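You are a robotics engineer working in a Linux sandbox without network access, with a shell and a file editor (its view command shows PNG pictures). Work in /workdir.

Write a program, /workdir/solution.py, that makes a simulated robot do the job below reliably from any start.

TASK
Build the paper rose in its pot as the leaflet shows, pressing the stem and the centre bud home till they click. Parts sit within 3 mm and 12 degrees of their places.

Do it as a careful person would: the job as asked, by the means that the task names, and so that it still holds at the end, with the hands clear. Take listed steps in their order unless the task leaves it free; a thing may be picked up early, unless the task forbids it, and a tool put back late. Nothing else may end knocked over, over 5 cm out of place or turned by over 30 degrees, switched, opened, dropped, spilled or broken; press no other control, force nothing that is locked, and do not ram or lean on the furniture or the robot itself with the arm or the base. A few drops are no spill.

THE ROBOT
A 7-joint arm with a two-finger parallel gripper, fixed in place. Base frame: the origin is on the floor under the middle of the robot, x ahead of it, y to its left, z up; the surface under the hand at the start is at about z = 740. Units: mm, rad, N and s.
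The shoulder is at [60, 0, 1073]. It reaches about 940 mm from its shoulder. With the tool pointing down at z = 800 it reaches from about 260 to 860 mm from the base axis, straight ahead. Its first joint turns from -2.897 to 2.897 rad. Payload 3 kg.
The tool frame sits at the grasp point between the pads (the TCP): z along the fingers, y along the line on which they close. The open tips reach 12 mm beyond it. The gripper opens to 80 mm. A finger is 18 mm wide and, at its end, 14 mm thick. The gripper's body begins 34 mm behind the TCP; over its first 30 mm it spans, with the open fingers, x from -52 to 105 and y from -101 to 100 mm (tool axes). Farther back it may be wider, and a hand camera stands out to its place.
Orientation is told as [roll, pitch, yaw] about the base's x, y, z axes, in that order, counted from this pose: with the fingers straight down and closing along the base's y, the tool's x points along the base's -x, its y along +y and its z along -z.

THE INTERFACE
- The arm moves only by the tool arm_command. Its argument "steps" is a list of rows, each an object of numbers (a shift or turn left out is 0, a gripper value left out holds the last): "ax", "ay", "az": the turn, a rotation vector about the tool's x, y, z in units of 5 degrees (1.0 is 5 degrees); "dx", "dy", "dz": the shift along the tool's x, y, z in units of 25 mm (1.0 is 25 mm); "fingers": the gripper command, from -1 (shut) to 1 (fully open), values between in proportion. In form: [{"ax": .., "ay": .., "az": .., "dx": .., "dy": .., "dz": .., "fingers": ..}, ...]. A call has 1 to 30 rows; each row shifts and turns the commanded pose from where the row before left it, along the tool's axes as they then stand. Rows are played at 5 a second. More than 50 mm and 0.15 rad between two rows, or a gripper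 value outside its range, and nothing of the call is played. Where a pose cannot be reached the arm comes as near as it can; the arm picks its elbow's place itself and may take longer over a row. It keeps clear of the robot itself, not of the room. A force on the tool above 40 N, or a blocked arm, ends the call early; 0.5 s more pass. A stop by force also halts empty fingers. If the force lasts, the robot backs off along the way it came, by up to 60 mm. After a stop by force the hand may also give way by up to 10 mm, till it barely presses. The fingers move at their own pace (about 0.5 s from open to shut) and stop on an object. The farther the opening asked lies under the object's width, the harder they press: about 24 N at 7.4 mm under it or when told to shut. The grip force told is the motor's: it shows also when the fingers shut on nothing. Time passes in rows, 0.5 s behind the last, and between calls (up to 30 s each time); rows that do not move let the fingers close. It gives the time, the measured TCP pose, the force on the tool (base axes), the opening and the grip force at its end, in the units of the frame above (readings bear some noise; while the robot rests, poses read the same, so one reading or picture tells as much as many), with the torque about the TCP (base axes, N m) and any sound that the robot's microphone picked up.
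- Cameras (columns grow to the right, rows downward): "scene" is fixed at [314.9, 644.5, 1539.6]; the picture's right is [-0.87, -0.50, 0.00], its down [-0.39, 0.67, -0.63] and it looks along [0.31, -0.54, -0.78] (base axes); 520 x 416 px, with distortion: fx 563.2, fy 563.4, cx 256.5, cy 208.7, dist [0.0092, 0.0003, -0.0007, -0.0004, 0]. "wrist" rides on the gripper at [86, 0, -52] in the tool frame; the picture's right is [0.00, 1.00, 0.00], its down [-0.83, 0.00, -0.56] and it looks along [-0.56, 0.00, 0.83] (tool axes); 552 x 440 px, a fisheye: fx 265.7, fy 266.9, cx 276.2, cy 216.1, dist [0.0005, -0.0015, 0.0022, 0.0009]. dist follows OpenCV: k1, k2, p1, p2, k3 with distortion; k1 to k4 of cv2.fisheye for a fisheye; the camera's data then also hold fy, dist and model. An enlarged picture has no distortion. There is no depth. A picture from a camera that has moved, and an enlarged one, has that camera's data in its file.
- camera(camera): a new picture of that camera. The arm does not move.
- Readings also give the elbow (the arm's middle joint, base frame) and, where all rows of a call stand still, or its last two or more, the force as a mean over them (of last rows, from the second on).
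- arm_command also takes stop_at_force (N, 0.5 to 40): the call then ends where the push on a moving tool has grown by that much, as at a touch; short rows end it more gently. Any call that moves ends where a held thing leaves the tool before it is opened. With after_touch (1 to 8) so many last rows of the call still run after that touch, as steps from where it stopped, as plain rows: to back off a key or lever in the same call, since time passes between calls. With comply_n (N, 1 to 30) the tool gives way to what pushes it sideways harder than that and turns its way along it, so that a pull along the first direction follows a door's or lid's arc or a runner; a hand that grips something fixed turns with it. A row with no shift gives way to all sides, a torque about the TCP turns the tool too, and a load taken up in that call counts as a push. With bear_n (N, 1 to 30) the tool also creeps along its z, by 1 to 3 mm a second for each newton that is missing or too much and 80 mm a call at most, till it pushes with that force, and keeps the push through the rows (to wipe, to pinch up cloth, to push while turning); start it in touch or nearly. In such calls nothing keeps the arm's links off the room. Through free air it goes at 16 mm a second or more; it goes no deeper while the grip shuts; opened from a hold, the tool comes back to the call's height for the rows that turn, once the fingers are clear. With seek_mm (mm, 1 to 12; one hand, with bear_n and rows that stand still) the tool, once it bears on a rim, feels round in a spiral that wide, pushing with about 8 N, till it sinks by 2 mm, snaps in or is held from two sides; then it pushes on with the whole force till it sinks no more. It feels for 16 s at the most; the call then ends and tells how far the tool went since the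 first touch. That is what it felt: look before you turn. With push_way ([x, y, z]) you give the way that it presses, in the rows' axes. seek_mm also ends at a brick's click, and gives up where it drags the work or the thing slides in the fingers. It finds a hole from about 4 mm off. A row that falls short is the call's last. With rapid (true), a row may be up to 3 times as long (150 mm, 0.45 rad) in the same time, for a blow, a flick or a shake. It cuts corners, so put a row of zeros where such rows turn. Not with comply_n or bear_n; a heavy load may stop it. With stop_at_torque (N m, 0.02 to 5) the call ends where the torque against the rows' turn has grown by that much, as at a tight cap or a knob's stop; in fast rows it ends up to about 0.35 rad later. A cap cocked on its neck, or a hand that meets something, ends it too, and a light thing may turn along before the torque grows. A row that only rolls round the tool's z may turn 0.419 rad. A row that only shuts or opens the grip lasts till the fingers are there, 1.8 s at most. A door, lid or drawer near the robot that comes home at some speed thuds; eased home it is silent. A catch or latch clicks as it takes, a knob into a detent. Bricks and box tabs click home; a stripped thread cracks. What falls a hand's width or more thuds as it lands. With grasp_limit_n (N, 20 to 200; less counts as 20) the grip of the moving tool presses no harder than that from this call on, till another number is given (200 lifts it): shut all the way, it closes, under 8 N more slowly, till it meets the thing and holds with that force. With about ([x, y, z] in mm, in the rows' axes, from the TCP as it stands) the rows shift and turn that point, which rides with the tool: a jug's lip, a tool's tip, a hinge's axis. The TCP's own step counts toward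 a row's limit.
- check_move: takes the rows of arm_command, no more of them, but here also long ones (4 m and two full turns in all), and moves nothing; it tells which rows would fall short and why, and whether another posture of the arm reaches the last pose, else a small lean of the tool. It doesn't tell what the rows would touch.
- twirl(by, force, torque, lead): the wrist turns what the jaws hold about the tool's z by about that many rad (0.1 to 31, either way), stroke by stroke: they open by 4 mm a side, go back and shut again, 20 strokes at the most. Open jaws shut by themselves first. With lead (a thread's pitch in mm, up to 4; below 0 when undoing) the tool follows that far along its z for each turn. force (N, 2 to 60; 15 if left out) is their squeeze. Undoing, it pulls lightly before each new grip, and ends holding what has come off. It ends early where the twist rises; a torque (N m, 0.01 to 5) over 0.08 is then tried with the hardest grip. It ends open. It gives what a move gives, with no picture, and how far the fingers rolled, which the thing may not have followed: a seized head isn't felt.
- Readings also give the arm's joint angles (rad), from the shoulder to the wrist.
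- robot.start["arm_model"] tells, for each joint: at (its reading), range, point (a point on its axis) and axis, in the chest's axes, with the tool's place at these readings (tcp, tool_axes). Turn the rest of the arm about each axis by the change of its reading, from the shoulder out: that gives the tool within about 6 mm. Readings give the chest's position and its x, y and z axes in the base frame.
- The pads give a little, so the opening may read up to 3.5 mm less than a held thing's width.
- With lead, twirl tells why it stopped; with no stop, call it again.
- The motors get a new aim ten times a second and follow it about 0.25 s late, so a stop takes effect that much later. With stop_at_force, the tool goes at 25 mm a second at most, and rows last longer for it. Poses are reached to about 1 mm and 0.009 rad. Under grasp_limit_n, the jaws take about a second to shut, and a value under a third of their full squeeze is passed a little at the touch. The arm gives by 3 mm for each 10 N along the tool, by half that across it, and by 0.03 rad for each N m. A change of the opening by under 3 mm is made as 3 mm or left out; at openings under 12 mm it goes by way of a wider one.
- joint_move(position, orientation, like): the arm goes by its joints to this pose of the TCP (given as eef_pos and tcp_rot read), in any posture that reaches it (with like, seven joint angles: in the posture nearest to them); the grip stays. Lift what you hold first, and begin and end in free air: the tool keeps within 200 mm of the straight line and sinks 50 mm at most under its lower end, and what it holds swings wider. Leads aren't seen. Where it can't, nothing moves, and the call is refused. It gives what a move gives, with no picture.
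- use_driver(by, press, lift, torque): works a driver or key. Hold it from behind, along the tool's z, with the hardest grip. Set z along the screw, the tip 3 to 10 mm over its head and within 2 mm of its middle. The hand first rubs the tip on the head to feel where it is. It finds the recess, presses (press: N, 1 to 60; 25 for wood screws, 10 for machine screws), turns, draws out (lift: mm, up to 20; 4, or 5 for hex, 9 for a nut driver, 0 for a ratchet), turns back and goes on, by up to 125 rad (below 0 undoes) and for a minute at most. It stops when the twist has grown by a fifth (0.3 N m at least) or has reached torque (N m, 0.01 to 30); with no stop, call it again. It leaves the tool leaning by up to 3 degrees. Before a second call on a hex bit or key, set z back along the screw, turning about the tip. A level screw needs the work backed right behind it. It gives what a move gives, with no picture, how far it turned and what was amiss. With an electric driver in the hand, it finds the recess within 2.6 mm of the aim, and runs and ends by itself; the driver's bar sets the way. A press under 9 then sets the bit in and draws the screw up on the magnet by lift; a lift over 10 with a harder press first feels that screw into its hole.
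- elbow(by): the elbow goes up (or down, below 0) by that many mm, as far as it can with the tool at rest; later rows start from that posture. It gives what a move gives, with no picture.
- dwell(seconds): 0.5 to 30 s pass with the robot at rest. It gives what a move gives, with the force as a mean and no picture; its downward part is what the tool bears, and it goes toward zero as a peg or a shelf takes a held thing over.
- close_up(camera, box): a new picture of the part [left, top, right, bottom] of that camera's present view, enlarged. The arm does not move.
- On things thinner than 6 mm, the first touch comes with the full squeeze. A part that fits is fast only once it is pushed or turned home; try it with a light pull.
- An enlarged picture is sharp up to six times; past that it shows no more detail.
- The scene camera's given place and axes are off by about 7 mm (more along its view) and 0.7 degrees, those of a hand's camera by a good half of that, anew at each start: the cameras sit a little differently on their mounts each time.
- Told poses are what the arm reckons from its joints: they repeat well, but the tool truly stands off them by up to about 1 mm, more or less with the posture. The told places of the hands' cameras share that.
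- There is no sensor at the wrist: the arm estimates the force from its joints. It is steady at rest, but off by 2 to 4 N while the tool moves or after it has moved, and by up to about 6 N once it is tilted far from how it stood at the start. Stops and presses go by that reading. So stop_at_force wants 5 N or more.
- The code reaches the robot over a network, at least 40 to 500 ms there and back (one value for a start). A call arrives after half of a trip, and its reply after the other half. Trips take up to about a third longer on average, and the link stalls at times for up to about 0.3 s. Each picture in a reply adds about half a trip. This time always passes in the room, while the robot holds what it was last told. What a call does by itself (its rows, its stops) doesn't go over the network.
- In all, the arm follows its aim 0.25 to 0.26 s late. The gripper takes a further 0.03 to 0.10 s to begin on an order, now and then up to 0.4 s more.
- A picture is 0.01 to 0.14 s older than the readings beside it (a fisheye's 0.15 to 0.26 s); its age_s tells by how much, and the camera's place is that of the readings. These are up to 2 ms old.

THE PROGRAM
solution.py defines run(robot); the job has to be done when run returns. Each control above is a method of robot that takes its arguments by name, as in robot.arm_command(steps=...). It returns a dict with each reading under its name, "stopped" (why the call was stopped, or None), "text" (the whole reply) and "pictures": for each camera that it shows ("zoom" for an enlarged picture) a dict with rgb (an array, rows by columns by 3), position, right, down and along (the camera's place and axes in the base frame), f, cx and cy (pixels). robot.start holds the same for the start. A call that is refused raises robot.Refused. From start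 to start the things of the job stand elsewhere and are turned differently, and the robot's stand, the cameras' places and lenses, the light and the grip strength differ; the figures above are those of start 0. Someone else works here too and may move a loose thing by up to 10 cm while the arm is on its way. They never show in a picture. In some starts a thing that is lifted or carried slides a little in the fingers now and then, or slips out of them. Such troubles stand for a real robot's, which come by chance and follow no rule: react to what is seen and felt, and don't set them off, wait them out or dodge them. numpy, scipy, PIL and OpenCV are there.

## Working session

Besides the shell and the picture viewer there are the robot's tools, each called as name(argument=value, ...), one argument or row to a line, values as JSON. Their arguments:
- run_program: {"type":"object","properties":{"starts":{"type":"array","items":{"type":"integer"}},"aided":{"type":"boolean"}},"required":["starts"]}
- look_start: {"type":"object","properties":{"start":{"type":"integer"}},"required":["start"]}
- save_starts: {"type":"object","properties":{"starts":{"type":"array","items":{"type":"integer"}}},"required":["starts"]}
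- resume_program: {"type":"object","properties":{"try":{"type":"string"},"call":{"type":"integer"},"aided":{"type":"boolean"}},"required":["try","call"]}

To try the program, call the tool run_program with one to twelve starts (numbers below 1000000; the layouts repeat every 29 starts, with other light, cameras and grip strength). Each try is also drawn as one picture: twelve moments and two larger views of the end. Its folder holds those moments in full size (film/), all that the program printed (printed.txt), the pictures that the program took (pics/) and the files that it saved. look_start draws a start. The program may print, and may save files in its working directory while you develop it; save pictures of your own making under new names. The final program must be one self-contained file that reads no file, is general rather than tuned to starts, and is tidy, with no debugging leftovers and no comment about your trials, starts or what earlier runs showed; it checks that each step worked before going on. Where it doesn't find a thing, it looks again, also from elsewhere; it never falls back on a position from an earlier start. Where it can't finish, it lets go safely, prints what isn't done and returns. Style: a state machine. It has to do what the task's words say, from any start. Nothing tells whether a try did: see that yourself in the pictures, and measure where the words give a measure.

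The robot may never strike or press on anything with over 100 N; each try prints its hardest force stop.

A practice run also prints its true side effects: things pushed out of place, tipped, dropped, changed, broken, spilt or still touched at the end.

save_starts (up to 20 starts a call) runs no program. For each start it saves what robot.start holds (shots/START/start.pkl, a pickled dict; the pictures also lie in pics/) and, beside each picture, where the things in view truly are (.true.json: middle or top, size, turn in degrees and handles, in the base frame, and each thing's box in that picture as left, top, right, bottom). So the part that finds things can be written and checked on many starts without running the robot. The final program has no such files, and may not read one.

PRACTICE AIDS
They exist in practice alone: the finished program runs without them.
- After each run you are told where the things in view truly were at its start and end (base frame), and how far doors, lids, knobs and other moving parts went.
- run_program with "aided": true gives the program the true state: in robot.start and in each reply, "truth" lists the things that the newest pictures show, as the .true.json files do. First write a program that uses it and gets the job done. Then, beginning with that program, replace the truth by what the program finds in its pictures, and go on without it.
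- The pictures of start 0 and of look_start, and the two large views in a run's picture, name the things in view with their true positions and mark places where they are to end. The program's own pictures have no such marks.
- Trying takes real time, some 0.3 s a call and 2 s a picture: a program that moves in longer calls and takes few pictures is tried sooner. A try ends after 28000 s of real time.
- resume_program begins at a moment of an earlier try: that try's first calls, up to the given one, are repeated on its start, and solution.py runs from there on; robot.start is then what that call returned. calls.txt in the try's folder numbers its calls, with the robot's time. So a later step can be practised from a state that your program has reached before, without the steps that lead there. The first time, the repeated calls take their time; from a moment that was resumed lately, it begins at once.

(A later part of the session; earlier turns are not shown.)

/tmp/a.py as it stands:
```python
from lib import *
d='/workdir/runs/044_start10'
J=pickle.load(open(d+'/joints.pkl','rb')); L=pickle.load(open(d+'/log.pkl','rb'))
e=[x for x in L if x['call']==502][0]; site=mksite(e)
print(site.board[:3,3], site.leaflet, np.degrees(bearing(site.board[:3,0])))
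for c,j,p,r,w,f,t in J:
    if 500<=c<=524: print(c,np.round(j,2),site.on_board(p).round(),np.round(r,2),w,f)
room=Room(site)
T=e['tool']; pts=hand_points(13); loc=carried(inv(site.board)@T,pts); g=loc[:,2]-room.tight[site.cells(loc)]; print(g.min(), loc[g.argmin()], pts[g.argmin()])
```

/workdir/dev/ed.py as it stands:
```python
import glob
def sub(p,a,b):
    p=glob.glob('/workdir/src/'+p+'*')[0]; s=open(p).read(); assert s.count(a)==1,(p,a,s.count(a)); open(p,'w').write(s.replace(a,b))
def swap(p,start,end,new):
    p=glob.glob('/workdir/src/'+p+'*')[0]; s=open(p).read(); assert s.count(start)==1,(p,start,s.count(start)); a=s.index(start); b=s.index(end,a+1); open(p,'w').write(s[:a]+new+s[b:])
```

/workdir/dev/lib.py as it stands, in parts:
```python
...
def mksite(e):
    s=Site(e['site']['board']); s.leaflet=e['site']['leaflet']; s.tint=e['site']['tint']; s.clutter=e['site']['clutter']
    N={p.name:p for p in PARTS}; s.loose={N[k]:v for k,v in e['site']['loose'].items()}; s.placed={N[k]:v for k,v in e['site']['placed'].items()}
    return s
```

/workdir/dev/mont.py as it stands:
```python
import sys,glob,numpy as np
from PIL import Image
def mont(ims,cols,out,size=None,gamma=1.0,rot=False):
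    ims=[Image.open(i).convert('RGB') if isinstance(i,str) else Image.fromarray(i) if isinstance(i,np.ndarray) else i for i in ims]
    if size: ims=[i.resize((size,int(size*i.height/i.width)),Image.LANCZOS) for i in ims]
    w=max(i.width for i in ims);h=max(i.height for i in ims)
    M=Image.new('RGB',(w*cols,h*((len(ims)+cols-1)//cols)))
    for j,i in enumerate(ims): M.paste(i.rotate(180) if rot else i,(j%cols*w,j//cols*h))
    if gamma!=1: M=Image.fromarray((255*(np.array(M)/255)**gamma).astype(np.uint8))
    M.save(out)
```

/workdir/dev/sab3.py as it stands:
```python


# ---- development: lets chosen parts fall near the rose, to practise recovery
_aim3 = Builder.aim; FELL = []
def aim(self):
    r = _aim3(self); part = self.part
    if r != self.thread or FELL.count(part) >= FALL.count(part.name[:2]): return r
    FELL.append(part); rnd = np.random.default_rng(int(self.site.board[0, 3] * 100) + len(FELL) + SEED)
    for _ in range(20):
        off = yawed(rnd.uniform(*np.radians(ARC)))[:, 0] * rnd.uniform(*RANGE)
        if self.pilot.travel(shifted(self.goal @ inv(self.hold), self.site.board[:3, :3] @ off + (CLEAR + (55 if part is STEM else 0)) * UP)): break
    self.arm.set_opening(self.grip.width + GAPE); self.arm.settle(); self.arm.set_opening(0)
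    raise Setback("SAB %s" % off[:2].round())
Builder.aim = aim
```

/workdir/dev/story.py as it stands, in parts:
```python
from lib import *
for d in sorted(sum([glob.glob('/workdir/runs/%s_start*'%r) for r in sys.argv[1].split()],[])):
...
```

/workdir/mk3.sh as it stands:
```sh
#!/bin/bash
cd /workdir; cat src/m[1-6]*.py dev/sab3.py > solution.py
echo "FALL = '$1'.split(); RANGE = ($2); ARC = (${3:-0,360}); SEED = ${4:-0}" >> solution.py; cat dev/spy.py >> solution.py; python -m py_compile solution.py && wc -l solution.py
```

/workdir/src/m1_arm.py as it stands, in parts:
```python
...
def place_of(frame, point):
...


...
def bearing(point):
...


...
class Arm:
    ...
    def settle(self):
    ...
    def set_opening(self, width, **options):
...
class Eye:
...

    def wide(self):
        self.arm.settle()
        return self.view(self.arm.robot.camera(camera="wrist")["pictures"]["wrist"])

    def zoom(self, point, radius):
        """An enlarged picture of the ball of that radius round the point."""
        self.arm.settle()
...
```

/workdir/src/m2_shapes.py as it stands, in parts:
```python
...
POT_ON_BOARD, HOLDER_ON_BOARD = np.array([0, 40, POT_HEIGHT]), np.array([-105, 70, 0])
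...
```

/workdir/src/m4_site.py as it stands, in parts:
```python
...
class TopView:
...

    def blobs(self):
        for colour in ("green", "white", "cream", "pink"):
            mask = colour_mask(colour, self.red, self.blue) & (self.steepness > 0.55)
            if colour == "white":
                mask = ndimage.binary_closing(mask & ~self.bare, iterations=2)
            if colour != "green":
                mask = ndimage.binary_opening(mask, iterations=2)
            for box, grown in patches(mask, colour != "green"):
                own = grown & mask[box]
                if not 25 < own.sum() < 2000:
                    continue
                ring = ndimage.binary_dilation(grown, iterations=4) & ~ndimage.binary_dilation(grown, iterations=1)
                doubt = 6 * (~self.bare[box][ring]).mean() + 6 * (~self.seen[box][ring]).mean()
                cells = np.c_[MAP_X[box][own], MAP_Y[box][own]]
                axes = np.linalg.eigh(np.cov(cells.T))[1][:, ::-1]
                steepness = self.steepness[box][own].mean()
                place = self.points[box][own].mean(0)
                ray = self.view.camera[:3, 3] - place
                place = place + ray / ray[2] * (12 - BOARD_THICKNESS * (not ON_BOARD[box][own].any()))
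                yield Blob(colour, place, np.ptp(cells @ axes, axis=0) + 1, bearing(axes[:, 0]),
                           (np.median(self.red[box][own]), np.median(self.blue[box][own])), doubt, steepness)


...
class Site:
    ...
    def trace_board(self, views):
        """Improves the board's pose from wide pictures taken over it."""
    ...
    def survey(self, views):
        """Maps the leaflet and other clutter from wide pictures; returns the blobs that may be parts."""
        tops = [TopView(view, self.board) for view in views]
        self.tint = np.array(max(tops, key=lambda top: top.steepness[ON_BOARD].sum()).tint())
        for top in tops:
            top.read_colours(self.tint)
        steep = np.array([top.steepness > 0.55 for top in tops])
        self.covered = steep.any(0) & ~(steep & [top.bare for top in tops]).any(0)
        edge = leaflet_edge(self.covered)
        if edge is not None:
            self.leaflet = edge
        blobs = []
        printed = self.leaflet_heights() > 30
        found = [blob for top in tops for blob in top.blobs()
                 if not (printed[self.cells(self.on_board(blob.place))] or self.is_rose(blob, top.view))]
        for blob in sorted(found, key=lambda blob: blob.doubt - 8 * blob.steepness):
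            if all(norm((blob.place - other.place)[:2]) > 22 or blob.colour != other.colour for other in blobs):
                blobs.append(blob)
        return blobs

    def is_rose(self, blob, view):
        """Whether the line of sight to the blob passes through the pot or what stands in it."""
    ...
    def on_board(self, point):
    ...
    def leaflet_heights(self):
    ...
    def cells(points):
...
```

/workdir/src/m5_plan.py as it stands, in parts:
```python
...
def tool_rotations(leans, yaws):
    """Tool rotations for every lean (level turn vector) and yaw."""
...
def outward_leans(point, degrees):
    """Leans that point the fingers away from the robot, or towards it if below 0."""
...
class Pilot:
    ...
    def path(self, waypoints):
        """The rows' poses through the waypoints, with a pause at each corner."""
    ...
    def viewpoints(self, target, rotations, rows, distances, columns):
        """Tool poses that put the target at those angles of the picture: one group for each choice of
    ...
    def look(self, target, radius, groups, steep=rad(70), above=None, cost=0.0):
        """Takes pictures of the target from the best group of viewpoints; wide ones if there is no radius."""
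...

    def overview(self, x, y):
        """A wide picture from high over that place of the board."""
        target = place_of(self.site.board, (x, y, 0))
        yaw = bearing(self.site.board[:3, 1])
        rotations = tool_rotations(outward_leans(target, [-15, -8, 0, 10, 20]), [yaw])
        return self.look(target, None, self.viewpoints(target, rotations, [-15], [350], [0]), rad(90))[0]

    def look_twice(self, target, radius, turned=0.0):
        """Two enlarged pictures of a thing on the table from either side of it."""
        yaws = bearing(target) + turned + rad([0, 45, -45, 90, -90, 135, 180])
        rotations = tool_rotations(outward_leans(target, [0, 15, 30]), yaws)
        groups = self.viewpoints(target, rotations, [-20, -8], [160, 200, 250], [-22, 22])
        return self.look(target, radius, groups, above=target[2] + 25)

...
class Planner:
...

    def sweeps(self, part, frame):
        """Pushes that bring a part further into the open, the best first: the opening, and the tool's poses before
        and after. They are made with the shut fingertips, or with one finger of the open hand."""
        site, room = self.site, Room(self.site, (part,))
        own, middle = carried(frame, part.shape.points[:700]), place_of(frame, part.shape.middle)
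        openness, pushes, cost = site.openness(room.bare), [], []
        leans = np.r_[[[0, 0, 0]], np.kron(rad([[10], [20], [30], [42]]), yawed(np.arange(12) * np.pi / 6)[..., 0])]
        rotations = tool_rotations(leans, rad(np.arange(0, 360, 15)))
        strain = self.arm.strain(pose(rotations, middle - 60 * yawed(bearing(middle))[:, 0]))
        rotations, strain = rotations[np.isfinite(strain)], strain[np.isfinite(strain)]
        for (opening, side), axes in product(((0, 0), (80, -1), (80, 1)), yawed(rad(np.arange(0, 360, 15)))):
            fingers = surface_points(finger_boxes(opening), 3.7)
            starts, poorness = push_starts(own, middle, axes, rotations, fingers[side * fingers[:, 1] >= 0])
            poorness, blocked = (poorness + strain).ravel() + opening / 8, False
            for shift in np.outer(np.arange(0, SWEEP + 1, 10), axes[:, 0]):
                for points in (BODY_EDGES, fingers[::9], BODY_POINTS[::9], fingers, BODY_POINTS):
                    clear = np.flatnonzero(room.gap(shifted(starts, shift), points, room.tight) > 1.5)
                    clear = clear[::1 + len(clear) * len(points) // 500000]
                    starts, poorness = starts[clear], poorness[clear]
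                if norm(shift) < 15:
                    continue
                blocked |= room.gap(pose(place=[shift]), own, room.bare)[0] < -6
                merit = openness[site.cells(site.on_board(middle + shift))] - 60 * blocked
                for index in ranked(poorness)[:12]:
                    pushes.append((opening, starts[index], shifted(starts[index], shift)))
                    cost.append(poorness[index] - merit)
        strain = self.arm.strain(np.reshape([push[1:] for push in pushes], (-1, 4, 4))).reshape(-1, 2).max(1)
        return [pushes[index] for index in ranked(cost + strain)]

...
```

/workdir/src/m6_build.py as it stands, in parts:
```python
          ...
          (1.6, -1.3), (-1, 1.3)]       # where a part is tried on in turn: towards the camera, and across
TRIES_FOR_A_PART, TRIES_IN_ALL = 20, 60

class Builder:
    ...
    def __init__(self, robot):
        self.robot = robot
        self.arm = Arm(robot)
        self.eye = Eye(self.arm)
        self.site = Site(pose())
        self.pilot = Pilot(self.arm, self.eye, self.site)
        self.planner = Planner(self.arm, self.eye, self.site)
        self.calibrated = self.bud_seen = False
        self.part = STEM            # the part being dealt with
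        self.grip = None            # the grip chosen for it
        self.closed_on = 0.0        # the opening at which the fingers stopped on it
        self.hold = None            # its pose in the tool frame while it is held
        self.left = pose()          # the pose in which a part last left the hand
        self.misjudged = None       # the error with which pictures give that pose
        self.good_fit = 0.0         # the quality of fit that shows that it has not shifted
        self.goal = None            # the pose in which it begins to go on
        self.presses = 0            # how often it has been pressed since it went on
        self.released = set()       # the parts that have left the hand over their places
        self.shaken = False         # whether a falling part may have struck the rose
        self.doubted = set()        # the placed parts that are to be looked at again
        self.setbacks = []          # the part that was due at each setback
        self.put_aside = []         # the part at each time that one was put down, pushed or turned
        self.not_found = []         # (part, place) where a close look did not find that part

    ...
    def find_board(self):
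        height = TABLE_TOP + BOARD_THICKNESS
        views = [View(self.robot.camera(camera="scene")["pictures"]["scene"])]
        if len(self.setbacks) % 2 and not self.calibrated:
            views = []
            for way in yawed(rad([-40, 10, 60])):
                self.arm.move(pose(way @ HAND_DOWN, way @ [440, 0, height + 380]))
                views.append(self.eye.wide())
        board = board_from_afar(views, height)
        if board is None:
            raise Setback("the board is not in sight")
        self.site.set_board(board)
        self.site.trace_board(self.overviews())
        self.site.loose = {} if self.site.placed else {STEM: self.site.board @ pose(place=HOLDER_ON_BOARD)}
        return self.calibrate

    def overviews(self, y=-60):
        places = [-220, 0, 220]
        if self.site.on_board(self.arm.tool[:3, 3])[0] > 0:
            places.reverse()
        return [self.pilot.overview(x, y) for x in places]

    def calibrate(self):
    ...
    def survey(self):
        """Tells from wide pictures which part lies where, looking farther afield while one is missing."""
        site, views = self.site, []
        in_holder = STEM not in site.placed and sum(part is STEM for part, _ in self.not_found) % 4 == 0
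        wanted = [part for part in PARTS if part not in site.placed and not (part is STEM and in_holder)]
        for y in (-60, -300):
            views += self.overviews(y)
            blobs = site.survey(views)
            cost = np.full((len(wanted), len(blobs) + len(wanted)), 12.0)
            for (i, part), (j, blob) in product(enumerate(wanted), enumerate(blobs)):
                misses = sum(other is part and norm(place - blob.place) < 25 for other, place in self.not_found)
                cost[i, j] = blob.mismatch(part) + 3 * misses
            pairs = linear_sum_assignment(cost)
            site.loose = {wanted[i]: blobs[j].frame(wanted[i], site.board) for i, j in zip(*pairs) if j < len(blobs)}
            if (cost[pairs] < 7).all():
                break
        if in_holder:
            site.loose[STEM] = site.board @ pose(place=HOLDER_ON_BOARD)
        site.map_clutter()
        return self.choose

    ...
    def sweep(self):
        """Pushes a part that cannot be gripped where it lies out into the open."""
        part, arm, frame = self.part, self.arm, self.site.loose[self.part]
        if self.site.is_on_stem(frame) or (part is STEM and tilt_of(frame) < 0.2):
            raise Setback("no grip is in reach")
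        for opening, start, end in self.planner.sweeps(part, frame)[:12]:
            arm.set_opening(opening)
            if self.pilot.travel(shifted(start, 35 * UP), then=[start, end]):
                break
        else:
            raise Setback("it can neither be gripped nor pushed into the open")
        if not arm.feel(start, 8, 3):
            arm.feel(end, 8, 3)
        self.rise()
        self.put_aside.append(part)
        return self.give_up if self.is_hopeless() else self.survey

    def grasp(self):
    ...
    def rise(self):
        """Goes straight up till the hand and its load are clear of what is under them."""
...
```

```bash
cd /workdir/dev; echo $PYTHONPATH; cp /tmp/a.py x1.py; python x1.py
```

```text
[616.97712405  88.5744022  749.        ] [[-248.          146.90228193]
 [ 166.          155.11694884]] -89.50000000000001
500 [ 0.64  0.32 -0.03  2.49 -1.74  0.46 -0.6 ] [-164. -172.   52.] [0.01 0.62 2.88] 12.7 [1.6, -0.3, -2.8]
501 [ 0.64  0.32 -0.03  2.49 -1.74  0.46 -0.6 ] [-164. -172.   52.] [0.01 0.62 2.88] 12.7 [1.4, -0.4, -2.8]
503 [ 0.64 -0.18 -0.    2.65 -1.1   0.54 -1.31] [-164. -172.  219.] [0.01 0.62 2.88] 12.7 [0.6, 0.5, -4.3]
504 [ 0.45 -0.11 -0.01  2.62  0.04  0.65 -1.78] [ -96. -171.  178.] [ 0.01 -0.03  2.18] 12.7 [1.4, 0.1, -2.0]
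505 [ 0.43 -0.03 -0.18  2.58  1.2   0.76 -2.26] [ -91. -139.  179.] [ 0.   -0.74  1.52] 12.7 [-0.6, 1.0, -1.8]
506 [ 0.32  0.04 -0.28  2.56  2.36  0.88 -2.74] [ -6. -29. 219.] [ 0.02 -1.31  0.62] 12.7 [-1.5, 1.6, -1.8]
507 [ 0.32  0.04 -0.28  2.56  2.35  0.88 -2.74] [ -6. -29. 219.] [ 0.02 -1.3   0.62] 12.7 [-1.7, 1.5, -1.9]
510 [ 0.22  0.18 -0.35  2.39  2.16  0.97 -2.6 ] [ 69.  25. 220.] [ 0.02 -1.3   0.62] 12.7 [-3.0, 1.1, -0.3]
511 [ 0.22  0.18 -0.35  2.39  2.16  0.97 -2.6 ] [ 68.  25. 220.] [ 0.02 -1.3   0.62] 12.7 [-3.0, 1.0, -0.3]
513 [ 0.23  0.09 -0.35  2.39  2.11  0.9  -2.54] [ 68.  25. 254.] [ 0.02 -1.3   0.62] 12.7 [-0.7, 1.1, 0.9]
514 [ 0.06  0.31  0.08  2.06  2.31  0.66 -2.6 ] [-50. 112. 254.] [ 0.02 -1.3   0.62] 12.7 [-0.8, 0.8, -0.9]
516 [ 0.09  0.41  0.07  2.01  2.33  0.62 -2.64] [-50. 116. 201.] [-0.   -1.23  0.63] 12.7 [0.2, 1.5, -0.2]
517 [ 0.09  0.41  0.07  2.02  2.33  0.63 -2.64] [-50. 116. 201.] [-0.01 -1.23  0.64] 12.7 [0.1, 0.2, 2.1]
518 [ 0.09  0.36  0.07  2.02  2.3   0.6  -2.59] [-50. 115. 230.] [-0.01 -1.24  0.64] 12.7 [-1.0, 1.3, -2.7]
519 [ 0.09  0.36  0.07  2.02  2.3   0.6  -2.59] [-50. 115. 231.] [-0.01 -1.24  0.64] 12.7 [-1.5, 1.6, -2.2]
522 [-0.08  0.17 -0.05  2.38  2.15  0.93 -2.63] [ 69.  26. 218.] [ 0.01 -1.31  0.63] 12.7 [-1.7, -0.5, -2.0]
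523 [-0.08  0.17 -0.05  2.38  2.15  0.93 -2.63] [ 69.  26. 218.] [ 0.01 -1.3   0.63] 12.7 [-1.6, -0.4, -1.9]
-1.7500056108123232 [ -1.00929544  42.21653605 121.59214222] [105.   3. -56.]
```

```bash
cd /workdir/dev; cat drops.py; python drops.py 18 2>&1 | tail -70 | cut -c1-200
```

```text
from lib import *
import re
for d in sorted(glob.glob('/workdir/runs/0[23]*_start*')):
    if not os.path.exists(d+'/log.pkl') or int(d[14:17])<int(sys.argv[1]): continue
    T=[l.split() for l in open(d+'/trace.txt') if l[0]!=' ']
    if not any(w[2]=='recover' for w in T): continue
    L=pickle.load(open(d+'/log.pkl','rb'))
    if len(L)!=len(T): continue
    for i,e in enumerate(L):
        if e['state']=='recover' and e['hold'] is None and L[i-1]['hold'] is not None:
            g=max(j for j in range(i) if L[j]['state']=='grasp'); p=next(q for q in PARTS if q.name==e['part'])
            nx=next((x for x in L[i:] if x['state'] in('locate','verify')),L[-1]); t=nx['truth'].get(tname(p)); B=inv(e['site']['board'])
            print(d[14:],e['part'][:5],L[i-1]['state'],'after %ds'%(int(T[i-1][1][1:])-int(T[g][1][1:])),'from',(place_of(B,L[i-1]['tool'][:3,3])-[0,40,0]).round(),'to',(place_of(B,t['centre'])-[0,40,0]).round(),t.get('tilt'),L[i-1]['res'][8:40])
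023_start9 calyx thread after 43s from [  1.  -6. 136.] to [223. -35.  12.] 48 a move ended early: stopped in r
025_start10 calyx aim after 3s from [-137.   -6.  123.] to [-180.  -54.   10.] 48 a move ended early: stopped in r
025_start10 calyx aim after 5s from [-50.  37. 191.] to [-92.   4.  12.] 48 a move ended early: stopped in r
028_start7 leaf  aim after 9s from [-142.   12.  240.] to [-172.    7.   12.] 110 a move ended early: the held thi
029_start10 calyx aim after 5s from [-198.  -48.  194.] to [-210.  -53.   10.] 180 a move ended early: the held thi
029_start10 calyx put_down after 4s from [243. -49.  97.] to [245. -52.  10.] 180 a move ended early: the held thi
029_start10 calyx put_down after 13s from [257. -48.  26.] to [245. -62.  10.] 180 a move ended early: stopped in r
029_start10 calyx put_down after 5s from [203. -44. 190.] to [212. -48.  10.] 180 a move ended early: the held thi
029_start10 calyx put_down after 10s from [-246. -114.  190.] to [-237. -110.   12.] 48 a move ended early: the held thi
029_start10 cream aim after 3s from [ -43. -151.  198.] to [ -45. -157.   11.] 0 a move ended early: stopped in r
029_start7 pale  aim after 4s from [173. -62. 198.] to [171. -73.  11.] 0 a move ended early: stopped in r
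029_start7 red p grasp after 0s from [ 244. -162.   71.] to [ 245. -161.   11.] 0 a move ended early: stopped in r
030_start18 stem inspect after 9s from [ 158. -158.   78.] to [ 143. -198.   -1.] 83 SAB 81
030_start19 stem inspect after 12s from [-234. -164.   78.] to [-215. -124.    3.] 90 SAB 95
030_start21 stem inspect after 11s from [ 173. -160.   78.] to [ 188. -117.    3.] 90 SAB 95
030_start22 stem inspect after 11s from [  62. -160.   78.] to [  99. -138.    3.] 90 SAB 95
031_start18 stem inspect after 8s from [ 158. -159.   78.] to [ 130. -192.    0.] 83 SAB 81
031_start18 leaf  inspect after 11s from [-176. -129.   78.] to [-158. -113.   11.] 71 SAB 86
031_start18 calyx inspect after 14s from [ 164. -125.   78.] to [ 138. -121.   10.] 0 SAB 85
031_start18 white inspect after 8s from [ 160. -113.   78.] to [ 112. -111.   13.] 7 SAB 95
031_start18 cream inspect after 10s from [ 160. -111.   78.] to [ 109. -140.   11.] 0 SAB 115
031_start18 pale  inspect after 10s from [ 175. -112.   78.] to [143. -97.  12.] 7 SAB 95
031_start18 deep  inspect after 9s from [ 160. -112.   78.] to [ 127. -105.   14.] 33 SAB 90
031_start18 red p inspect after 9s from [175. -80.  78.] to [123. -57.  11.] 77 SAB 95
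031_start18 centr inspect after 6s from [-167. -101.   78.] to [-154.  -86.    8.] 89 SAB 54
031_start19 stem inspect after 12s from [-233. -164.   78.] to [-202. -133.    3.] 90 SAB 95
031_start19 leaf  inspect after 11s from [-160. -128.   78.] to [-169. -108.   11.] 71 SAB 100
031_start19 calyx grasp after 0s from [-100. -230.   52.] to [-111. -235.    1.] 48 a move ended early: stopped in r
031_start19 calyx inspect after 8s from [-195. -120.   78.] to [-203. -125.   10.] 180 SAB 120
031_start19 white inspect after 11s from [ -64. -129.   78.] to [  -3. -117.   17.] 31 SAB 95
031_start19 cream inspect after 12s from [ -48. -128.   78.] to [ -11. -111.   15.] 21 SAB 95
031_start19 pale  inspect after 14s from [-159. -129.   78.] to [-124. -113.   11.] 0 SAB 90
031_start19 deep  inspect after 10s from [ -49. -128.   78.] to [ -11. -112.   11.] 0 SAB 95
031_start19 red p inspect after 12s from [-194. -125.   78.] to [-210. -103.   11.] 77 SAB 125
031_start19 centr inspect after 11s from [-195. -119.   78.] to [-162. -130.    8.] 89 SAB 175
031_start21 stem inspect after 11s from [ 173. -161.   78.] to [ 189. -119.    3.] 90 SAB 95
031_start21 leaf  inspect after 14s from [238. -32.  78.] to [215. -36.  11.] 71 SAB 96
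031_start21 calyx inspect after 4s from [ -90. -147.  156.] to [-134.  -70.   13.] 49 a move ended early: the held thi
031_start21 calyx put_down after 28s from [253. -43.  59.] to [247. -78.  11.] 38 a move ended early: stopped in r
031_start21 white inspect after 8s from [224. -31.  78.] to [194. -14.  11.] 0 SAB 70
031_start21 cream inspect after 12s from [224. -31.  78.] to [185.   5.  11.] 0 SAB 115
031_start21 pale  inspect after 10s from [223. -32.  78.] to [185. -10.  11.] 0 SAB 100
031_start21 deep  inspect after 12s from [224. -32.  78.] to [188. -12.  11.] 0 SAB 95
031_start21 red p inspect after 10s from [240. -33.  78.] to [209. -14.  11.] 0 SAB 94
031_start21 centr inspect after 9s from [240. -22.  78.] to [249. -16.  15.] 180 SAB 175
031_start21 centr aim after 6s from [213. -38. 202.] to [212. -34.   8.] 89 a move ended early: the held thi
031_start21 centr aim after 6s from [166. -18. 216.] to [141. -10.   8.] 89 a move ended early: the held thi
031_start22 stem inspect after 12s from [  77. -160.   78.] to [ 114. -138.    3.] 90 SAB 95
031_start22 leaf  inspect after 11s from [  80. -128.   78.] to [ 100. -106.   11.] 71 SAB 95
031_start22 calyx inspect after 10s from [  83. -117.   79.] to [  72. -131.   10.] 180 SAB 95
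031_start22 white inspect after 10s from [-160. -112.   78.] to [-151.  -76.   11.] 0 SAB 79
031_start22 cream inspect after 11s from [ 176. -112.   78.] to [205. -83.  13.] 8 SAB 95
031_start22 pale  inspect after 11s from [192. -47.  78.] to [215. -15.  11.] 0 SAB 94
031_start22 deep  inspect after 10s from [176. -80.  78.] to [205. -53.  11.] 0 SAB 95
031_start22 red p inspect after 13s from [176. -79.  78.] to [127. -59.  11.] 77 SAB 95
031_start22 centr inspect after 13s from [ 183. -142.   78.] to [ 153. -136.    8.] 89 SAB 155
032_start26 pale  grasp after 0s from [ 113. -211.   60.] to [ 113. -211.    2.] 0 a move ended early: stopped in r
032_start31 pale  aim after 4s from [ 270. -140.  190.] to [ 267. -141.   11.] 0 a move ended early: stopped in r
033_start32 calyx aim after 30s from [-32.  57. 197.] to [-66. 123.   5.] 148 a move ended early: stopped in r
034_start42 cream grasp after 0s from [-272. -106.   67.] to [-273. -105.   11.] 0 a move ended early: stopped in r
034_start42 pale  aim after 7s from [202.  74. 171.] to [208.  76.  11.] 0 a move ended early: the held thi
034_start42 centr put_down after 19s from [-141. -139.   32.] to [-143. -129.    8.] 89 a move ended early: stopped in r
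036_start43 leaf  aim after 3s from [-175.   44.  179.] to [-174.   46.   15.] 0 a move ended early: stopped in r
037_start29 leaf  inspect after 1s from [-238.   29.   74.] to [-237.   30.   15.] 0 it cannot be made out in the han
037_start29 calyx aim after 7s from [ 68. -25. 213.] to [-10.  85. 139.] 26 a move ended early: the held thi
037_start29 centr put_down after 13s from [191. -40.  58.] to [194. -26.   8.] 89 a move ended early: stopped in r
037_start43 cream aim after 3s from [-118. -159.  189.] to [-119. -159.   11.] 0 a move ended early: stopped in r
037_start43 pale  aim after 4s from [ 269. -136.  195.] to [ 265. -139.   11.] 0 a move ended early: stopped in r
037_start43 pale  inspect after 1s from [ 267. -140.   68.] to [ 266. -138.   11.] 0 it cannot be made out in the han
```

```bash
cd /workdir/dev; python story.py 044 2 21 10 | cut -c1-260; cat > x1.py <<'E'
from lib import *
for n in (2,21):
    d='/workdir/runs/044_start%d'%n
    L=pickle.load(open(d+'/log.pkl','rb')); e=L[-1]; site=mksite(e)
    fs=sorted(glob.glob(d+'/pics/*wrist.json'))[-6:]
    for f in fs:
        j=json.load(open(f)); print(os.path.basename(f), site.on_board(j['position']).round(), np.round(j['along'],2))
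    print(site.leaflet)
    ims=[cv2.imread(f[:-4]+'png')[...,::-1] for f in fs]
    cv2.imwrite('/tmp/m%d.png'%n, np.vstack([np.hstack(ims[:3]),np.hstack(ims[3:])])[...,::-1])
E
python x1.py
```

```text
044_start10
  68 stem SAB [56. 86.] -> [77. 37.  3.] t90: loca! seek loca reac swee seek loca! find cali loca reac swee loca reac swee loca reac swee loca reac swee loca reac gras insp aim thre push veri DONE
  502 leaf  a move ended early:  -> [-1. -1. 65.] t0: insp aim thre! insp aim thre veri nudg veri DONE
  627 calyx SAB [-5. 81.] -> [-5. 83. 10.] t0: loca veri/le loca reac swee loca reac gras insp aim thre veri DONE
  789 white SAB [-52.  86.] -> [-52.  84.  11.] t0: loca veri/le veri/ca loca reac gras insp aim thre veri DONE
  907 cream it has moved -> [-16. -90.  11.] t0: loca reac gras insp aim thre veri DONE
  1034 pale  SAB [18. 96.] -> [17. 99.  8.] t24: loca veri/wh veri/cr loca reac swee loca reac swee loca reac swee loca reac swee loca reac swee loca reac swee loca reac swee loca reac swee loca reac swee loca reac swee loca reac swee loca reac swee loca reac 
044_start2
  75 stem SAB [46. 64.] -> [52.  6.  3.] t90: loca! seek loca! find cali loca! loca! seek loca! find cali loca reac swee loca! loca reac swee loca reac swee loca! seek loca reac swee seek loca reac swee seek loca! find cali loca! loca reac gras insp aim! insp 
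  1110 leaf  SAB [49. 73.] -> [51. 71. 15.] t0: loca reac gras insp aim thre veri DONE
  1236 calyx SAB [-59.  60.] -> [ 93. -78.  10.] t48: loca veri/le nudg/le veri/le loca reac gras insp aim thre veri DONE
  1393 white SAB [39. 60.] -> [41. 57. 11.] t0: loca! seek loca! find cali loca! loca! seek loca! find cali loca! loca! seek loca! find cali loca! loca! seek loca! find cali loca! loca! seek loca! find cali loca! loca! seek loca! find cali loca! loca! seek loc
044_start21
  75 stem SAB [-39.  61.] -> [-39.  61.  49.] t0: loca! seek loca reac gras insp aim thre push pres veri DONE
  231 leaf  SAB [19. 77.] -> [20. 78. 15.] t0: loca reac gras insp aim thre veri DONE
  349 calyx SAB [-42.  81.] -> [-43.  82.  10.] t0: loca veri/le loca reac gras insp aim thre veri DONE
  480 white SAB [23. 86.] -> [-10.  76.  11.] t180: loca! seek loca! find cali loca! loca! seek loca! find cali loca! loca! seek loca! find cali loca! loca! seek loca! find cali loca! loca! seek loca! find cali loca! loca! seek loca! find cali loca! loca! seek
675_wrist.json [-221. -179.  334.] [ 0.39  0.39 -0.83]
679_wrist.json [-20. -91. 354.] [ 0.27  0.2  -0.94]
683_wrist.json [229. -89. 354.] [ 0.22  0.25 -0.94]
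772_wrist.json [229. -89. 354.] [ 0.21  0.26 -0.94]
776_wrist.json [-21. -91. 354.] [ 0.27  0.2  -0.94]
780_wrist.json [-222. -180.  335.] [ 0.4   0.4  -0.83]
[[-166.          164.55955035]
 [ 246.          150.06846897]]
952_wrist.json [-261. -385.  337.] [ 0.49 -0.09 -0.87]
956_wrist.json [ -53. -340.  343.] [ 0.37 -0.13 -0.92]
960_wrist.json [ 210. -325.  349.] [ 0.33 -0.01 -0.95]
982_wrist.json [227. -96. 348.] [ 0.33 -0.   -0.94]
986_wrist.json [ -24. -102.  346.] [ 0.35 -0.08 -0.93]
990_wrist.json [-240. -147.  340.] [ 0.46 -0.07 -0.88]
[[-170.          200.91010305]
 [ 244.          166.26297387]]
```

View /tmp/m2.png

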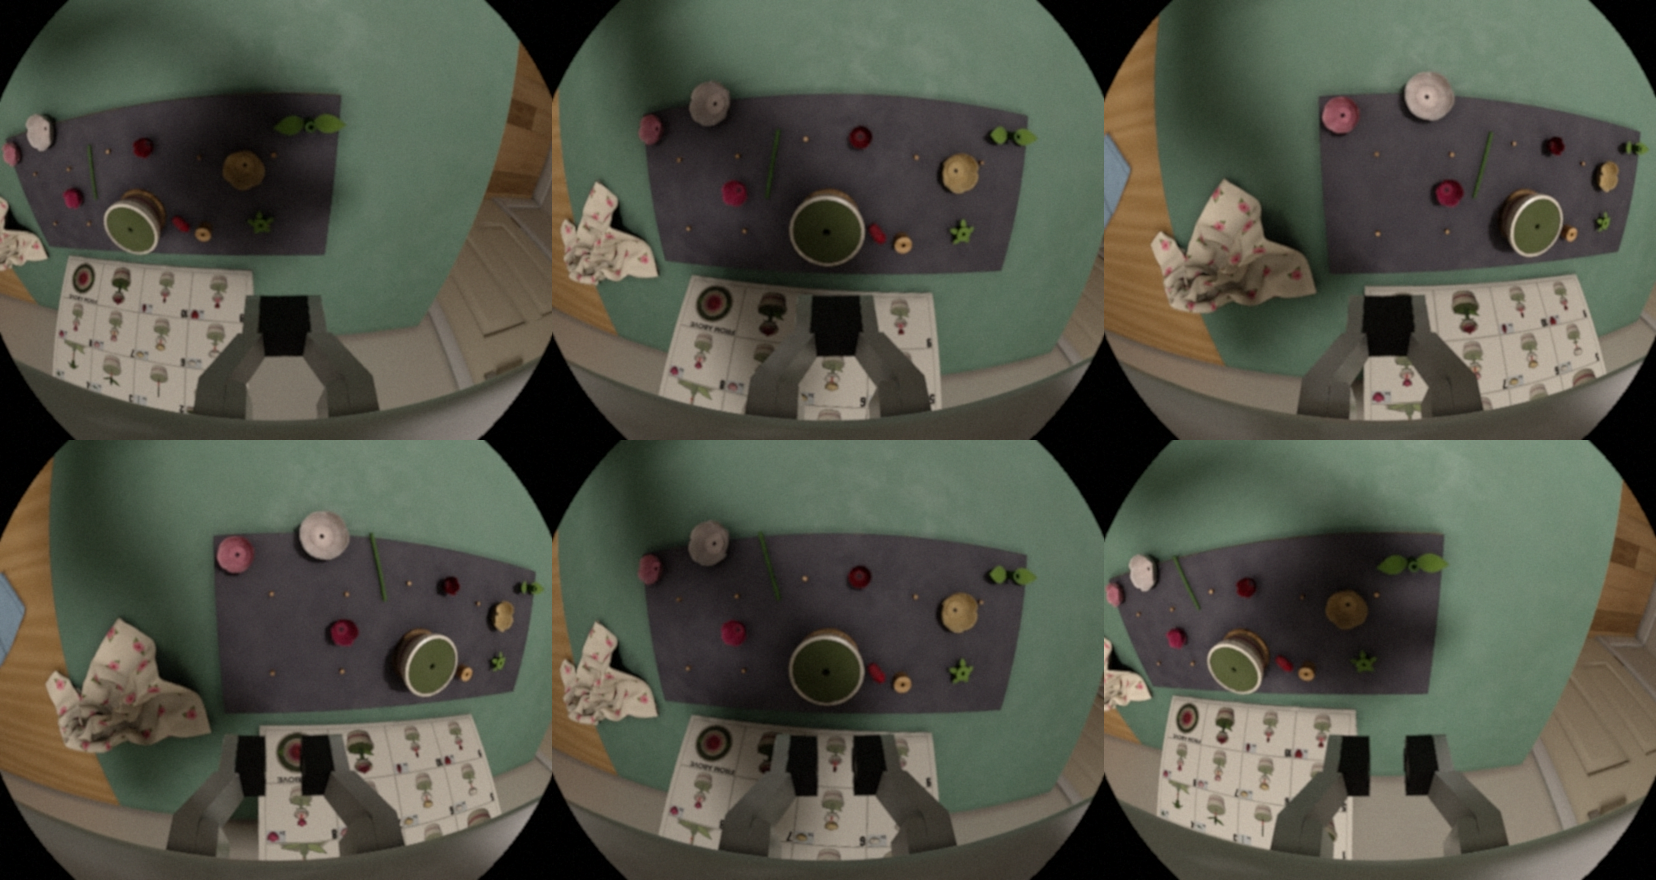

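```bash
cd /workdir/dev; cat sw.py; python sw.py 044 10:1034:1400 | cut -c1-220 | head -20
```

```text
from lib import *
for a in sys.argv[2:]:
    n,c0,c1=map(int,a.split(':')); d='/workdir/runs/%s_start%d/'%(sys.argv[1],n)
    L=pickle.load(open(d+'log.pkl','rb')); J=pickle.load(open(d+'joints.pkl','rb')); print(n,'leaflet',L[-1]['site']['leaflet'].round().ravel())
    for i,e in enumerate(L):
        if c0<=e['call']<c1 and e['state']=='sweep' and not e['res']:
            p=next(q for q in PARTS if q.name==e['part']); B=inv(e['site']['board']); F=B@e['site']['loose'][p.name]; js=[j for j in J if e['call']<j[0]<=L[i+1]['call']]
            a,b=[place_of(B,j[2]) for j in js[-3:-1]]; t=L[i+2]['truth'][tname(p)]
            print(' ',e['call'],'part',place_of(F,p.shape.middle).round(),'axis',F[:3,2].round(1),'tcp',a.round(),'push',(b-a).round(),'w%.0f'%e['width'],'lean',(B@e['tool'])[:3,2].round(1),'->',place_of(B,t['centre']).round())
10 leaflet [-248.  147.  168.  156.]
  1098 part [ 18. 140.   8.] axis [0.  0.4 0.9] tcp [ 93. 158.  48.] push [-24.  -6.   1.] w80 lean [ 0.3  0.2 -0.9] -> [  3. 140.   8.]
  1128 part [  4. 140.   9.] axis [0.  0.3 0.9] tcp [-89. 135.  30.] push [19. -0. -0.] w80 lean [-0.2  0.  -1. ] -> [  4. 140.   8.]
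  1155 part [  5. 140.   8.] axis [-0.   0.4  0.9] tcp [ 80. 159.  48.] push [-20.  -6.  -1.] w80 lean [ 0.3  0.2 -0.9] -> [ -8. 140.   8.]
  1181 part [ -7. 140.   8.] axis [0.  0.4 0.9] tcp [ 88. 149.  26.] push [-19.  -5.   0.] w80 lean [ 0.1  0.1 -1. ] -> [ -8. 140.   8.]
  1207 part [ -7. 140.   8.] axis [0.  0.4 0.9] tcp [ 88. 149.  27.] push [-19.  -5.   1.] w80 lean [ 0.1  0.2 -1. ] -> [ -8. 140.   8.]
  1233 part [ -7. 140.   8.] axis [0.  0.4 0.9] tcp [ 88. 149.  26.] push [-19.  -5.   0.] w80 lean [ 0.1  0.1 -1. ] -> [ -8. 140.   8.]
  1259 part [ -7. 140.   9.] axis [0.  0.4 0.9] tcp [ 88. 149.  27.] push [-19.  -6.   0.] w80 lean [ 0.1  0.1 -1. ] -> [ -8. 140.   8.]
  1285 part [ -7. 140.   8.] axis [-0.   0.4  0.9] tcp [ 88. 149.  26.] push [-19.  -5.   1.] w80 lean [ 0.1  0.1 -1. ] -> [ -8. 140.   8.]
  1311 part [ -7. 140.   8.] axis [0.  0.4 0.9] tcp [ 87. 149.  26.] push [-19.  -5.   1.] w80 lean [ 0.1  0.2 -1. ] -> [ -8. 140.   8.]
  1337 part [ -7. 140.   8.] axis [-0.   0.4  0.9] tcp [ 88. 149.  27.] push [-19.  -5.  -0.] w80 lean [ 0.1  0.1 -1. ] -> [ -8. 140.   8.]
  1363 part [ -7. 140.   8.] axis [0.  0.4 0.9] tcp [ 88. 149.  26.] push [-19.  -5.   0.] w80 lean [ 0.1  0.1 -1. ] -> [ -8. 140.   8.]
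  1389 part [ -7. 140.   8.] axis [0.  0.4 0.9] tcp [ 88. 149.  27.] push [-19.  -5.   1.] w80 lean [ 0.1  0.1 -1. ] -> [ -8. 140.   8.]
```

```bash
cd /workdir/dev; cat > x1.py <<'E'
from ed import *
sub('m1','''    def wide(self):
        self.arm.settle()
''','''    def wide(self):
        """A whole picture, with the fingers out of its middle."""
        if self.arm.width < 70:
            self.arm.set_opening(80)
        self.arm.settle()
''')
swap('m5','    def overview(self, x, y):','    def look_twice','''    def overview(self, x, y):
        """A wide picture from high over that place of the board, with the hand on the side of the pot."""
        target = place_of(self.site.board, (x, y, 0))
        yaw = bearing(self.site.board[:3, 1]) + np.pi * (y > POT_ON_BOARD[1])
        rotations = tool_rotations(outward_leans(target, [-15, -8, 0, 10, 20]), [yaw])
        return self.look(target, None, self.viewpoints(target, rotations, [-15], [350], [0]), rad(90))[0]

''')
sub('m6','''    def overviews(self, y=-60):
        places = [-220, 0, 220]
        if self.site.on_board(self.arm.tool[:3, 3])[0] > 0:
            places.reverse()
        return [self.pilot.overview(x, y) for x in places]
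''','''    def overviews(self, y, spread):
        places = np.array([-spread, 0, spread]) * np.copysign(1, -self.site.on_board(self.arm.tool[:3, 3])[0])
        return [self.pilot.overview(x, y) for x in places]
''')
sub('m6','self.site.trace_board(self.overviews())','self.site.trace_board(self.overviews(*SURVEY[0]))')
sub('m6','''        for y in (-60, -300):
            views += self.overviews(y)
''','''        for row in SURVEY:
            views += self.overviews(*row)
''')
sub('m6','''TRIES_FOR_A_PART, TRIES_IN_ALL''','''SURVEY = [(-60, 220), (110, 90), (-300, 220)]      # rows of wide pictures: over the board, behind the pot, in front
TRIES_FOR_A_PART, TRIES_IN_ALL''')
sub('m4','''    def blobs(self):
''','''    def blobs(self, leaflet):
''')
sub('m4','mask = ndimage.binary_closing(mask & ~self.bare, iterations=2)','mask = ndimage.binary_closing(mask & ~self.bare & ~leaflet, iterations=2)')
sub('m4','''        printed = self.leaflet_heights() > 30
        found = [blob for top in tops for blob in top.blobs()
                 if not (printed[self.cells(self.on_board(blob.place))] or self.is_rose(blob, top.view))]
''','''        leaflet = self.leaflet_heights()
        found = [blob for top in tops for blob in top.blobs(np.isfinite(leaflet))
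                 if not (leaflet[self.cells(self.on_board(blob.place))] > 30 or self.is_rose(blob, top.view))]
''')
sub('m5','''    def sweeps(self, part, frame):
        """Pushes that bring a part further into the open, the best first: the opening, and the tool's poses before
        and after. They are made with the shut fingertips, or with one finger of the open hand."""
''','''    def sweeps(self, part, frame, earlier):
        """Pushes that bring a part further into the open, the best first: the opening, and the tool's poses before
        and after. They are made with the shut fingertips, or with one finger of the open hand, and rather not
        from the places of earlier ones."""
''')
sub('m5','''            poorness, blocked = (poorness + strain).ravel() + opening / 8, False
''','''            poorness, blocked = (poorness + strain).ravel() + opening / 8, False
            poorness += sum(30 * (norm(starts[:, :3, 3] - place, axis=1) < 12) for place in earlier)
''')
sub('m6','self.planner.sweeps(part, frame)[:12]','self.planner.sweeps(part, frame, self.pushed_from)[:12]')
sub('m6','''        self.rise()
        self.put_aside.append(part)
''','''        self.rise()
        self.pushed_from.append(start[:3, 3])
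        self.put_aside.append(part)
''')
sub('m6','''        self.not_found = [] ''','''        self.pushed_from = []       # where the tool stood before each push
        self.not_found = [] ''')
E
python x1.py; cd ..; ./mk3.sh "wh cr pa" "65,100" "50,130" 3
```

```text
2225 solution.py
```

run_program(
  starts=[2,21,10,7],
  aided=true,
)

```text
start 2: the program ran to its end; ended at 1318 s after 926 calls; force stops 0; side effects: none; picture: runs/045_start2/film.png
truly, at the start (base frame, mm): leaf sprig middle [158.0, 723.0, 764.0], turned -41.0 degrees; green calyx middle [307.0, 783.0, 759.0], turned 87.0 degrees; white petal layer middle [431.0, 404.0, 760.0], turned 47.0 degrees; cream petal layer middle [259.0, 706.0, 760.0], turned -150.0 degrees; pale pink petal layer middle [525.0, 344.0, 760.0], turned 42.0 degrees; deep pink petal layer middle [499.0, 514.0, 760.0], turned -48.0 degrees; red petal layer middle [327.0, 582.0, 760.0], turned -86.0 degrees; rose stem middle [383.0, 730.0, 798.0], turned -45.0 degrees; centre bud middle [399.0, 696.0, 757.0], turned -97.0 degrees
truly, at the end (base frame, mm): leaf sprig middle [158.0, 723.0, 764.0], turned -41.0 degrees; green calyx middle [307.0, 783.0, 759.0], turned 87.0 degrees; white petal layer middle [431.0, 405.0, 760.0], turned 47.0 degrees; cream petal layer middle [259.0, 706.0, 760.0], turned -150.0 degrees; pale pink petal layer middle [525.0, 344.0, 760.0], turned 42.0 degrees; deep pink petal layer middle [498.0, 514.0, 760.0], turned -48.0 degrees; red petal layer middle [327.0, 582.0, 760.0], turned -86.0 degrees; rose stem middle [396.0, 772.0, 752.0], turned 8.0 degrees; centre bud middle [397.0, 696.0, 757.0], turned 13.0 degrees; plaster-filled flower pot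 middle [436.0, 634.0, 774.0], turned -45.0 degrees; rose project board middle [408.0, 606.0, 754.0], turned -45.0 degrees; rose leaflet middle [619.0, 761.0, 873.0], turned -47.0 degrees
stem: a move ended early: stopped in row 3: the ; stem: it is not to be seen in its place; stem: it is not where it was expected; stem: it is not where it was expected; stem: it is not to be seen in its place; stem: it is not where it was expected; stem: it is not where it was expected; stem: it is not to be seen in its place; stem: it is not where it was expected; Not done: stem, leaf sprig, calyx, white, cream,

start 21: the program ran to its end; ended at 670 s after 484 calls; force stops 0; side effects: pr snow is still touched; picture: runs/045_start21/film.png
truly, at the start (base frame, mm): leaf sprig middle [637.0, 123.0, 764.0], turned 77.0 degrees; green calyx middle [544.0, 418.0, 759.0], turned 54.0 degrees; white petal layer middle [529.0, 5.0, 757.0], turned 116.0 degrees; cream petal layer middle [617.0, 557.0, 754.0], turned 114.0 degrees; pale pink petal layer middle [765.0, 28.0, 760.0], turned 154.0 degrees; deep pink petal layer middle [749.0, 128.0, 760.0], turned 104.0 degrees; red petal layer middle [540.0, 122.0, 760.0], turned -117.0 degrees; rose stem middle [737.0, 345.0, 798.0], turned -90.0 degrees; centre bud middle [608.0, 243.0, 757.0], turned -130.0 degrees
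truly, at the end (base frame, mm): leaf sprig middle [707.0, 240.0, 814.0], turned -90.0 degrees; green calyx middle [709.0, 239.0, 839.0], turned -20.0 degrees; white petal layer middle [701.0, 320.0, 1113.0], turned -165.0 degrees; cream petal layer middle [617.0, 557.0, 754.0], turned 114.0 degrees; pale pink petal layer middle [765.0, 28.0, 760.0], turned 154.0 degrees; deep pink petal layer middle [749.0, 128.0, 760.0], turned 104.0 degrees; red petal layer middle [540.0, 122.0, 760.0], turned -117.0 degrees; rose stem middle [707.0, 240.0, 824.0], turned -161.0 degrees; centre bud middle [609.0, 242.0, 757.0], turned -46.0 degrees; plaster-filled flower pot middle [707.0, 240.0, 774.0], turned -90.0 degrees; rose project board middle [667.0, 240.0, 754.0], turned -90.0 degrees; rose leaflet middle [951.0, 198.0, 873.0], turned -95.0 degrees
white: SAB [27. 75.]; white: it is not where it was expected; white: it is not where it was expected; white: there is no spot to put it down; white: there is no spot to put it down; white: there is no spot to put it down; white: there is no spot to put it down; white: there is no spot to put it down; white: there is no spot to put it down; white: there is no spot to put it down; white: there is no spot to put it down; white: there is no spot to put it down; white: a move ended early: out of reach; white: a move ended early: out of reach; white: a move ended early: out of reach; white: a move ended early: out of reach; white: a move ended early: out of reach; white: a move ended early: out of reach; white: a move ended early: out of reach; white: a move ended early: out of reach; white: a move ended early: out of reach; white: a move ended early: out of reach; Not done: white, cream, pale pink, deep pink, re

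start 10: the program ran to its end; ended at 1738 s after 1359 calls; force stops 0; side effects: none; picture: runs/045_start10/film.png
truly, at the start (base frame, mm): leaf sprig middle [460.0, 247.0, 752.0], turned -105.0 degrees; green calyx middle [577.0, 305.0, 759.0], turned 157.0 degrees; white petal layer middle [722.0, -173.0, 760.0], turned 152.0 degrees; cream petal layer middle [506.0, 132.0, 760.0], turned 116.0 degrees; pale pink petal layer middle [681.0, -81.0, 760.0], turned -132.0 degrees; deep pink petal layer middle [611.0, 180.0, 760.0], turned 151.0 degrees; red petal layer middle [403.0, -158.0, 751.0], turned 92.0 degrees; rose stem middle [687.0, 195.0, 798.0], turned -90.0 degrees; centre bud middle [578.0, 27.0, 757.0], turned 126.0 degrees; plaster-filled flower pot middle [657.0, 90.0, 774.0], turned -90.0 degrees; rose project board middle [617.0, 90.0, 754.0], turned -90.0 degrees; rose leaflet middle [868.0, 135.0, 873.0], turned -88.0 degrees
truly, at the end (base frame, mm): leaf sprig middle [656.0, 90.0, 814.0], turned 92.0 degrees; green calyx middle [658.0, 91.0, 839.0], turned 55.0 degrees; white petal layer middle [723.0, 96.0, 765.0], turned 178.0 degrees; cream petal layer middle [506.0, 132.0, 760.0], turned 116.0 degrees; pale pink petal layer middle [681.0, -81.0, 760.0], turned -132.0 degrees; deep pink petal layer middle [611.0, 180.0, 760.0], turned 151.0 degrees; red petal layer middle [403.0, -158.0, 751.0], turned 92.0 degrees; rose stem middle [657.0, 90.0, 824.0], turned -126.0 degrees; centre bud middle [580.0, 29.0, 757.0], turned 42.0 degrees; plaster-filled flower pot middle [657.0, 90.0, 774.0], turned -90.0 degrees; rose project board middle [617.0, 90.0, 754.0], turned -90.0 degrees; rose leaflet middle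 [868.0, 135.0, 873.0], turned -88.0 degrees
white: SAB [ 6. 69.]; white: it is not where it was expected; white: it is not where it was expected; white: it is not where it was expected; white: it is not where it was expected; white: it is not where it was expected; white: it is not where it was expected; white: it is not where it was expected; white: it is not where it was expected; white: it is not where it was expected; white: no viewpoint is in reach; white: it is not where it was expected; white: it is not where it was expected; white: no viewpoint is in reach; white: it is not where it was expected; white: no viewpoint is in reach; white: no viewpoint is in reach; white: it is not where it was expected; white: no viewpoint is in reach; white: no viewpoint is in reach; white: it is not where it was expected; Not done: white, cream, pale pink, deep pink, re

start 7: the program ran to its end; ended at 1224 s after 922 calls; force stops 0; side effects: none; picture: runs/045_start7/film.png
truly, at the start (base frame, mm): leaf sprig middle [766.0, 333.0, 764.0], turned -60.0 degrees; green calyx middle [591.0, 124.0, 759.0], turned -22.0 degrees; white petal layer middle [711.0, -130.0, 760.0], turned -168.0 degrees; cream petal layer middle [575.0, 246.0, 760.0], turned 144.0 degrees; pale pink petal layer middle [558.0, -142.0, 760.0], turned 114.0 degrees; deep pink petal layer middle [663.0, -43.0, 760.0], turned 67.0 degrees; red petal layer middle [545.0, -204.0, 760.0], turned 146.0 degrees; rose stem middle [737.0, 145.0, 798.0], turned -90.0 degrees; centre bud middle [629.0, 26.0, 757.0], turned 28.0 degrees
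truly, at the end (base frame, mm): leaf sprig middle [707.0, 40.0, 814.0], turned -90.0 degrees; green calyx middle [709.0, 39.0, 839.0], turned -18.0 degrees; white petal layer middle [707.0, 40.0, 860.0], turned -21.0 degrees; cream petal layer middle [707.0, 40.0, 863.0], turned -17.0 degrees; pale pink petal layer middle [707.0, 40.0, 866.0], turned 52.0 degrees; deep pink petal layer middle [707.0, 40.0, 869.0], turned -18.0 degrees; red petal layer middle [707.0, 40.0, 872.0], turned -93.0 degrees; centre bud middle [707.0, 40.0, 880.0], turned 110.0 degrees; plaster-filled flower pot middle [707.0, 40.0, 774.0], turned -90.0 degrees; rose project board middle [667.0, 40.0, 754.0], turned -90.0 degrees; rose leaflet middle [944.0, 42.0, 873.0], turned -88.0 degrees
white: SAB [43. 63.]; cream: SAB [ 0. 77.]; pale pink: SAB [47. 66.]; red: a move ended early: the held thing left the; The rose is built.
```

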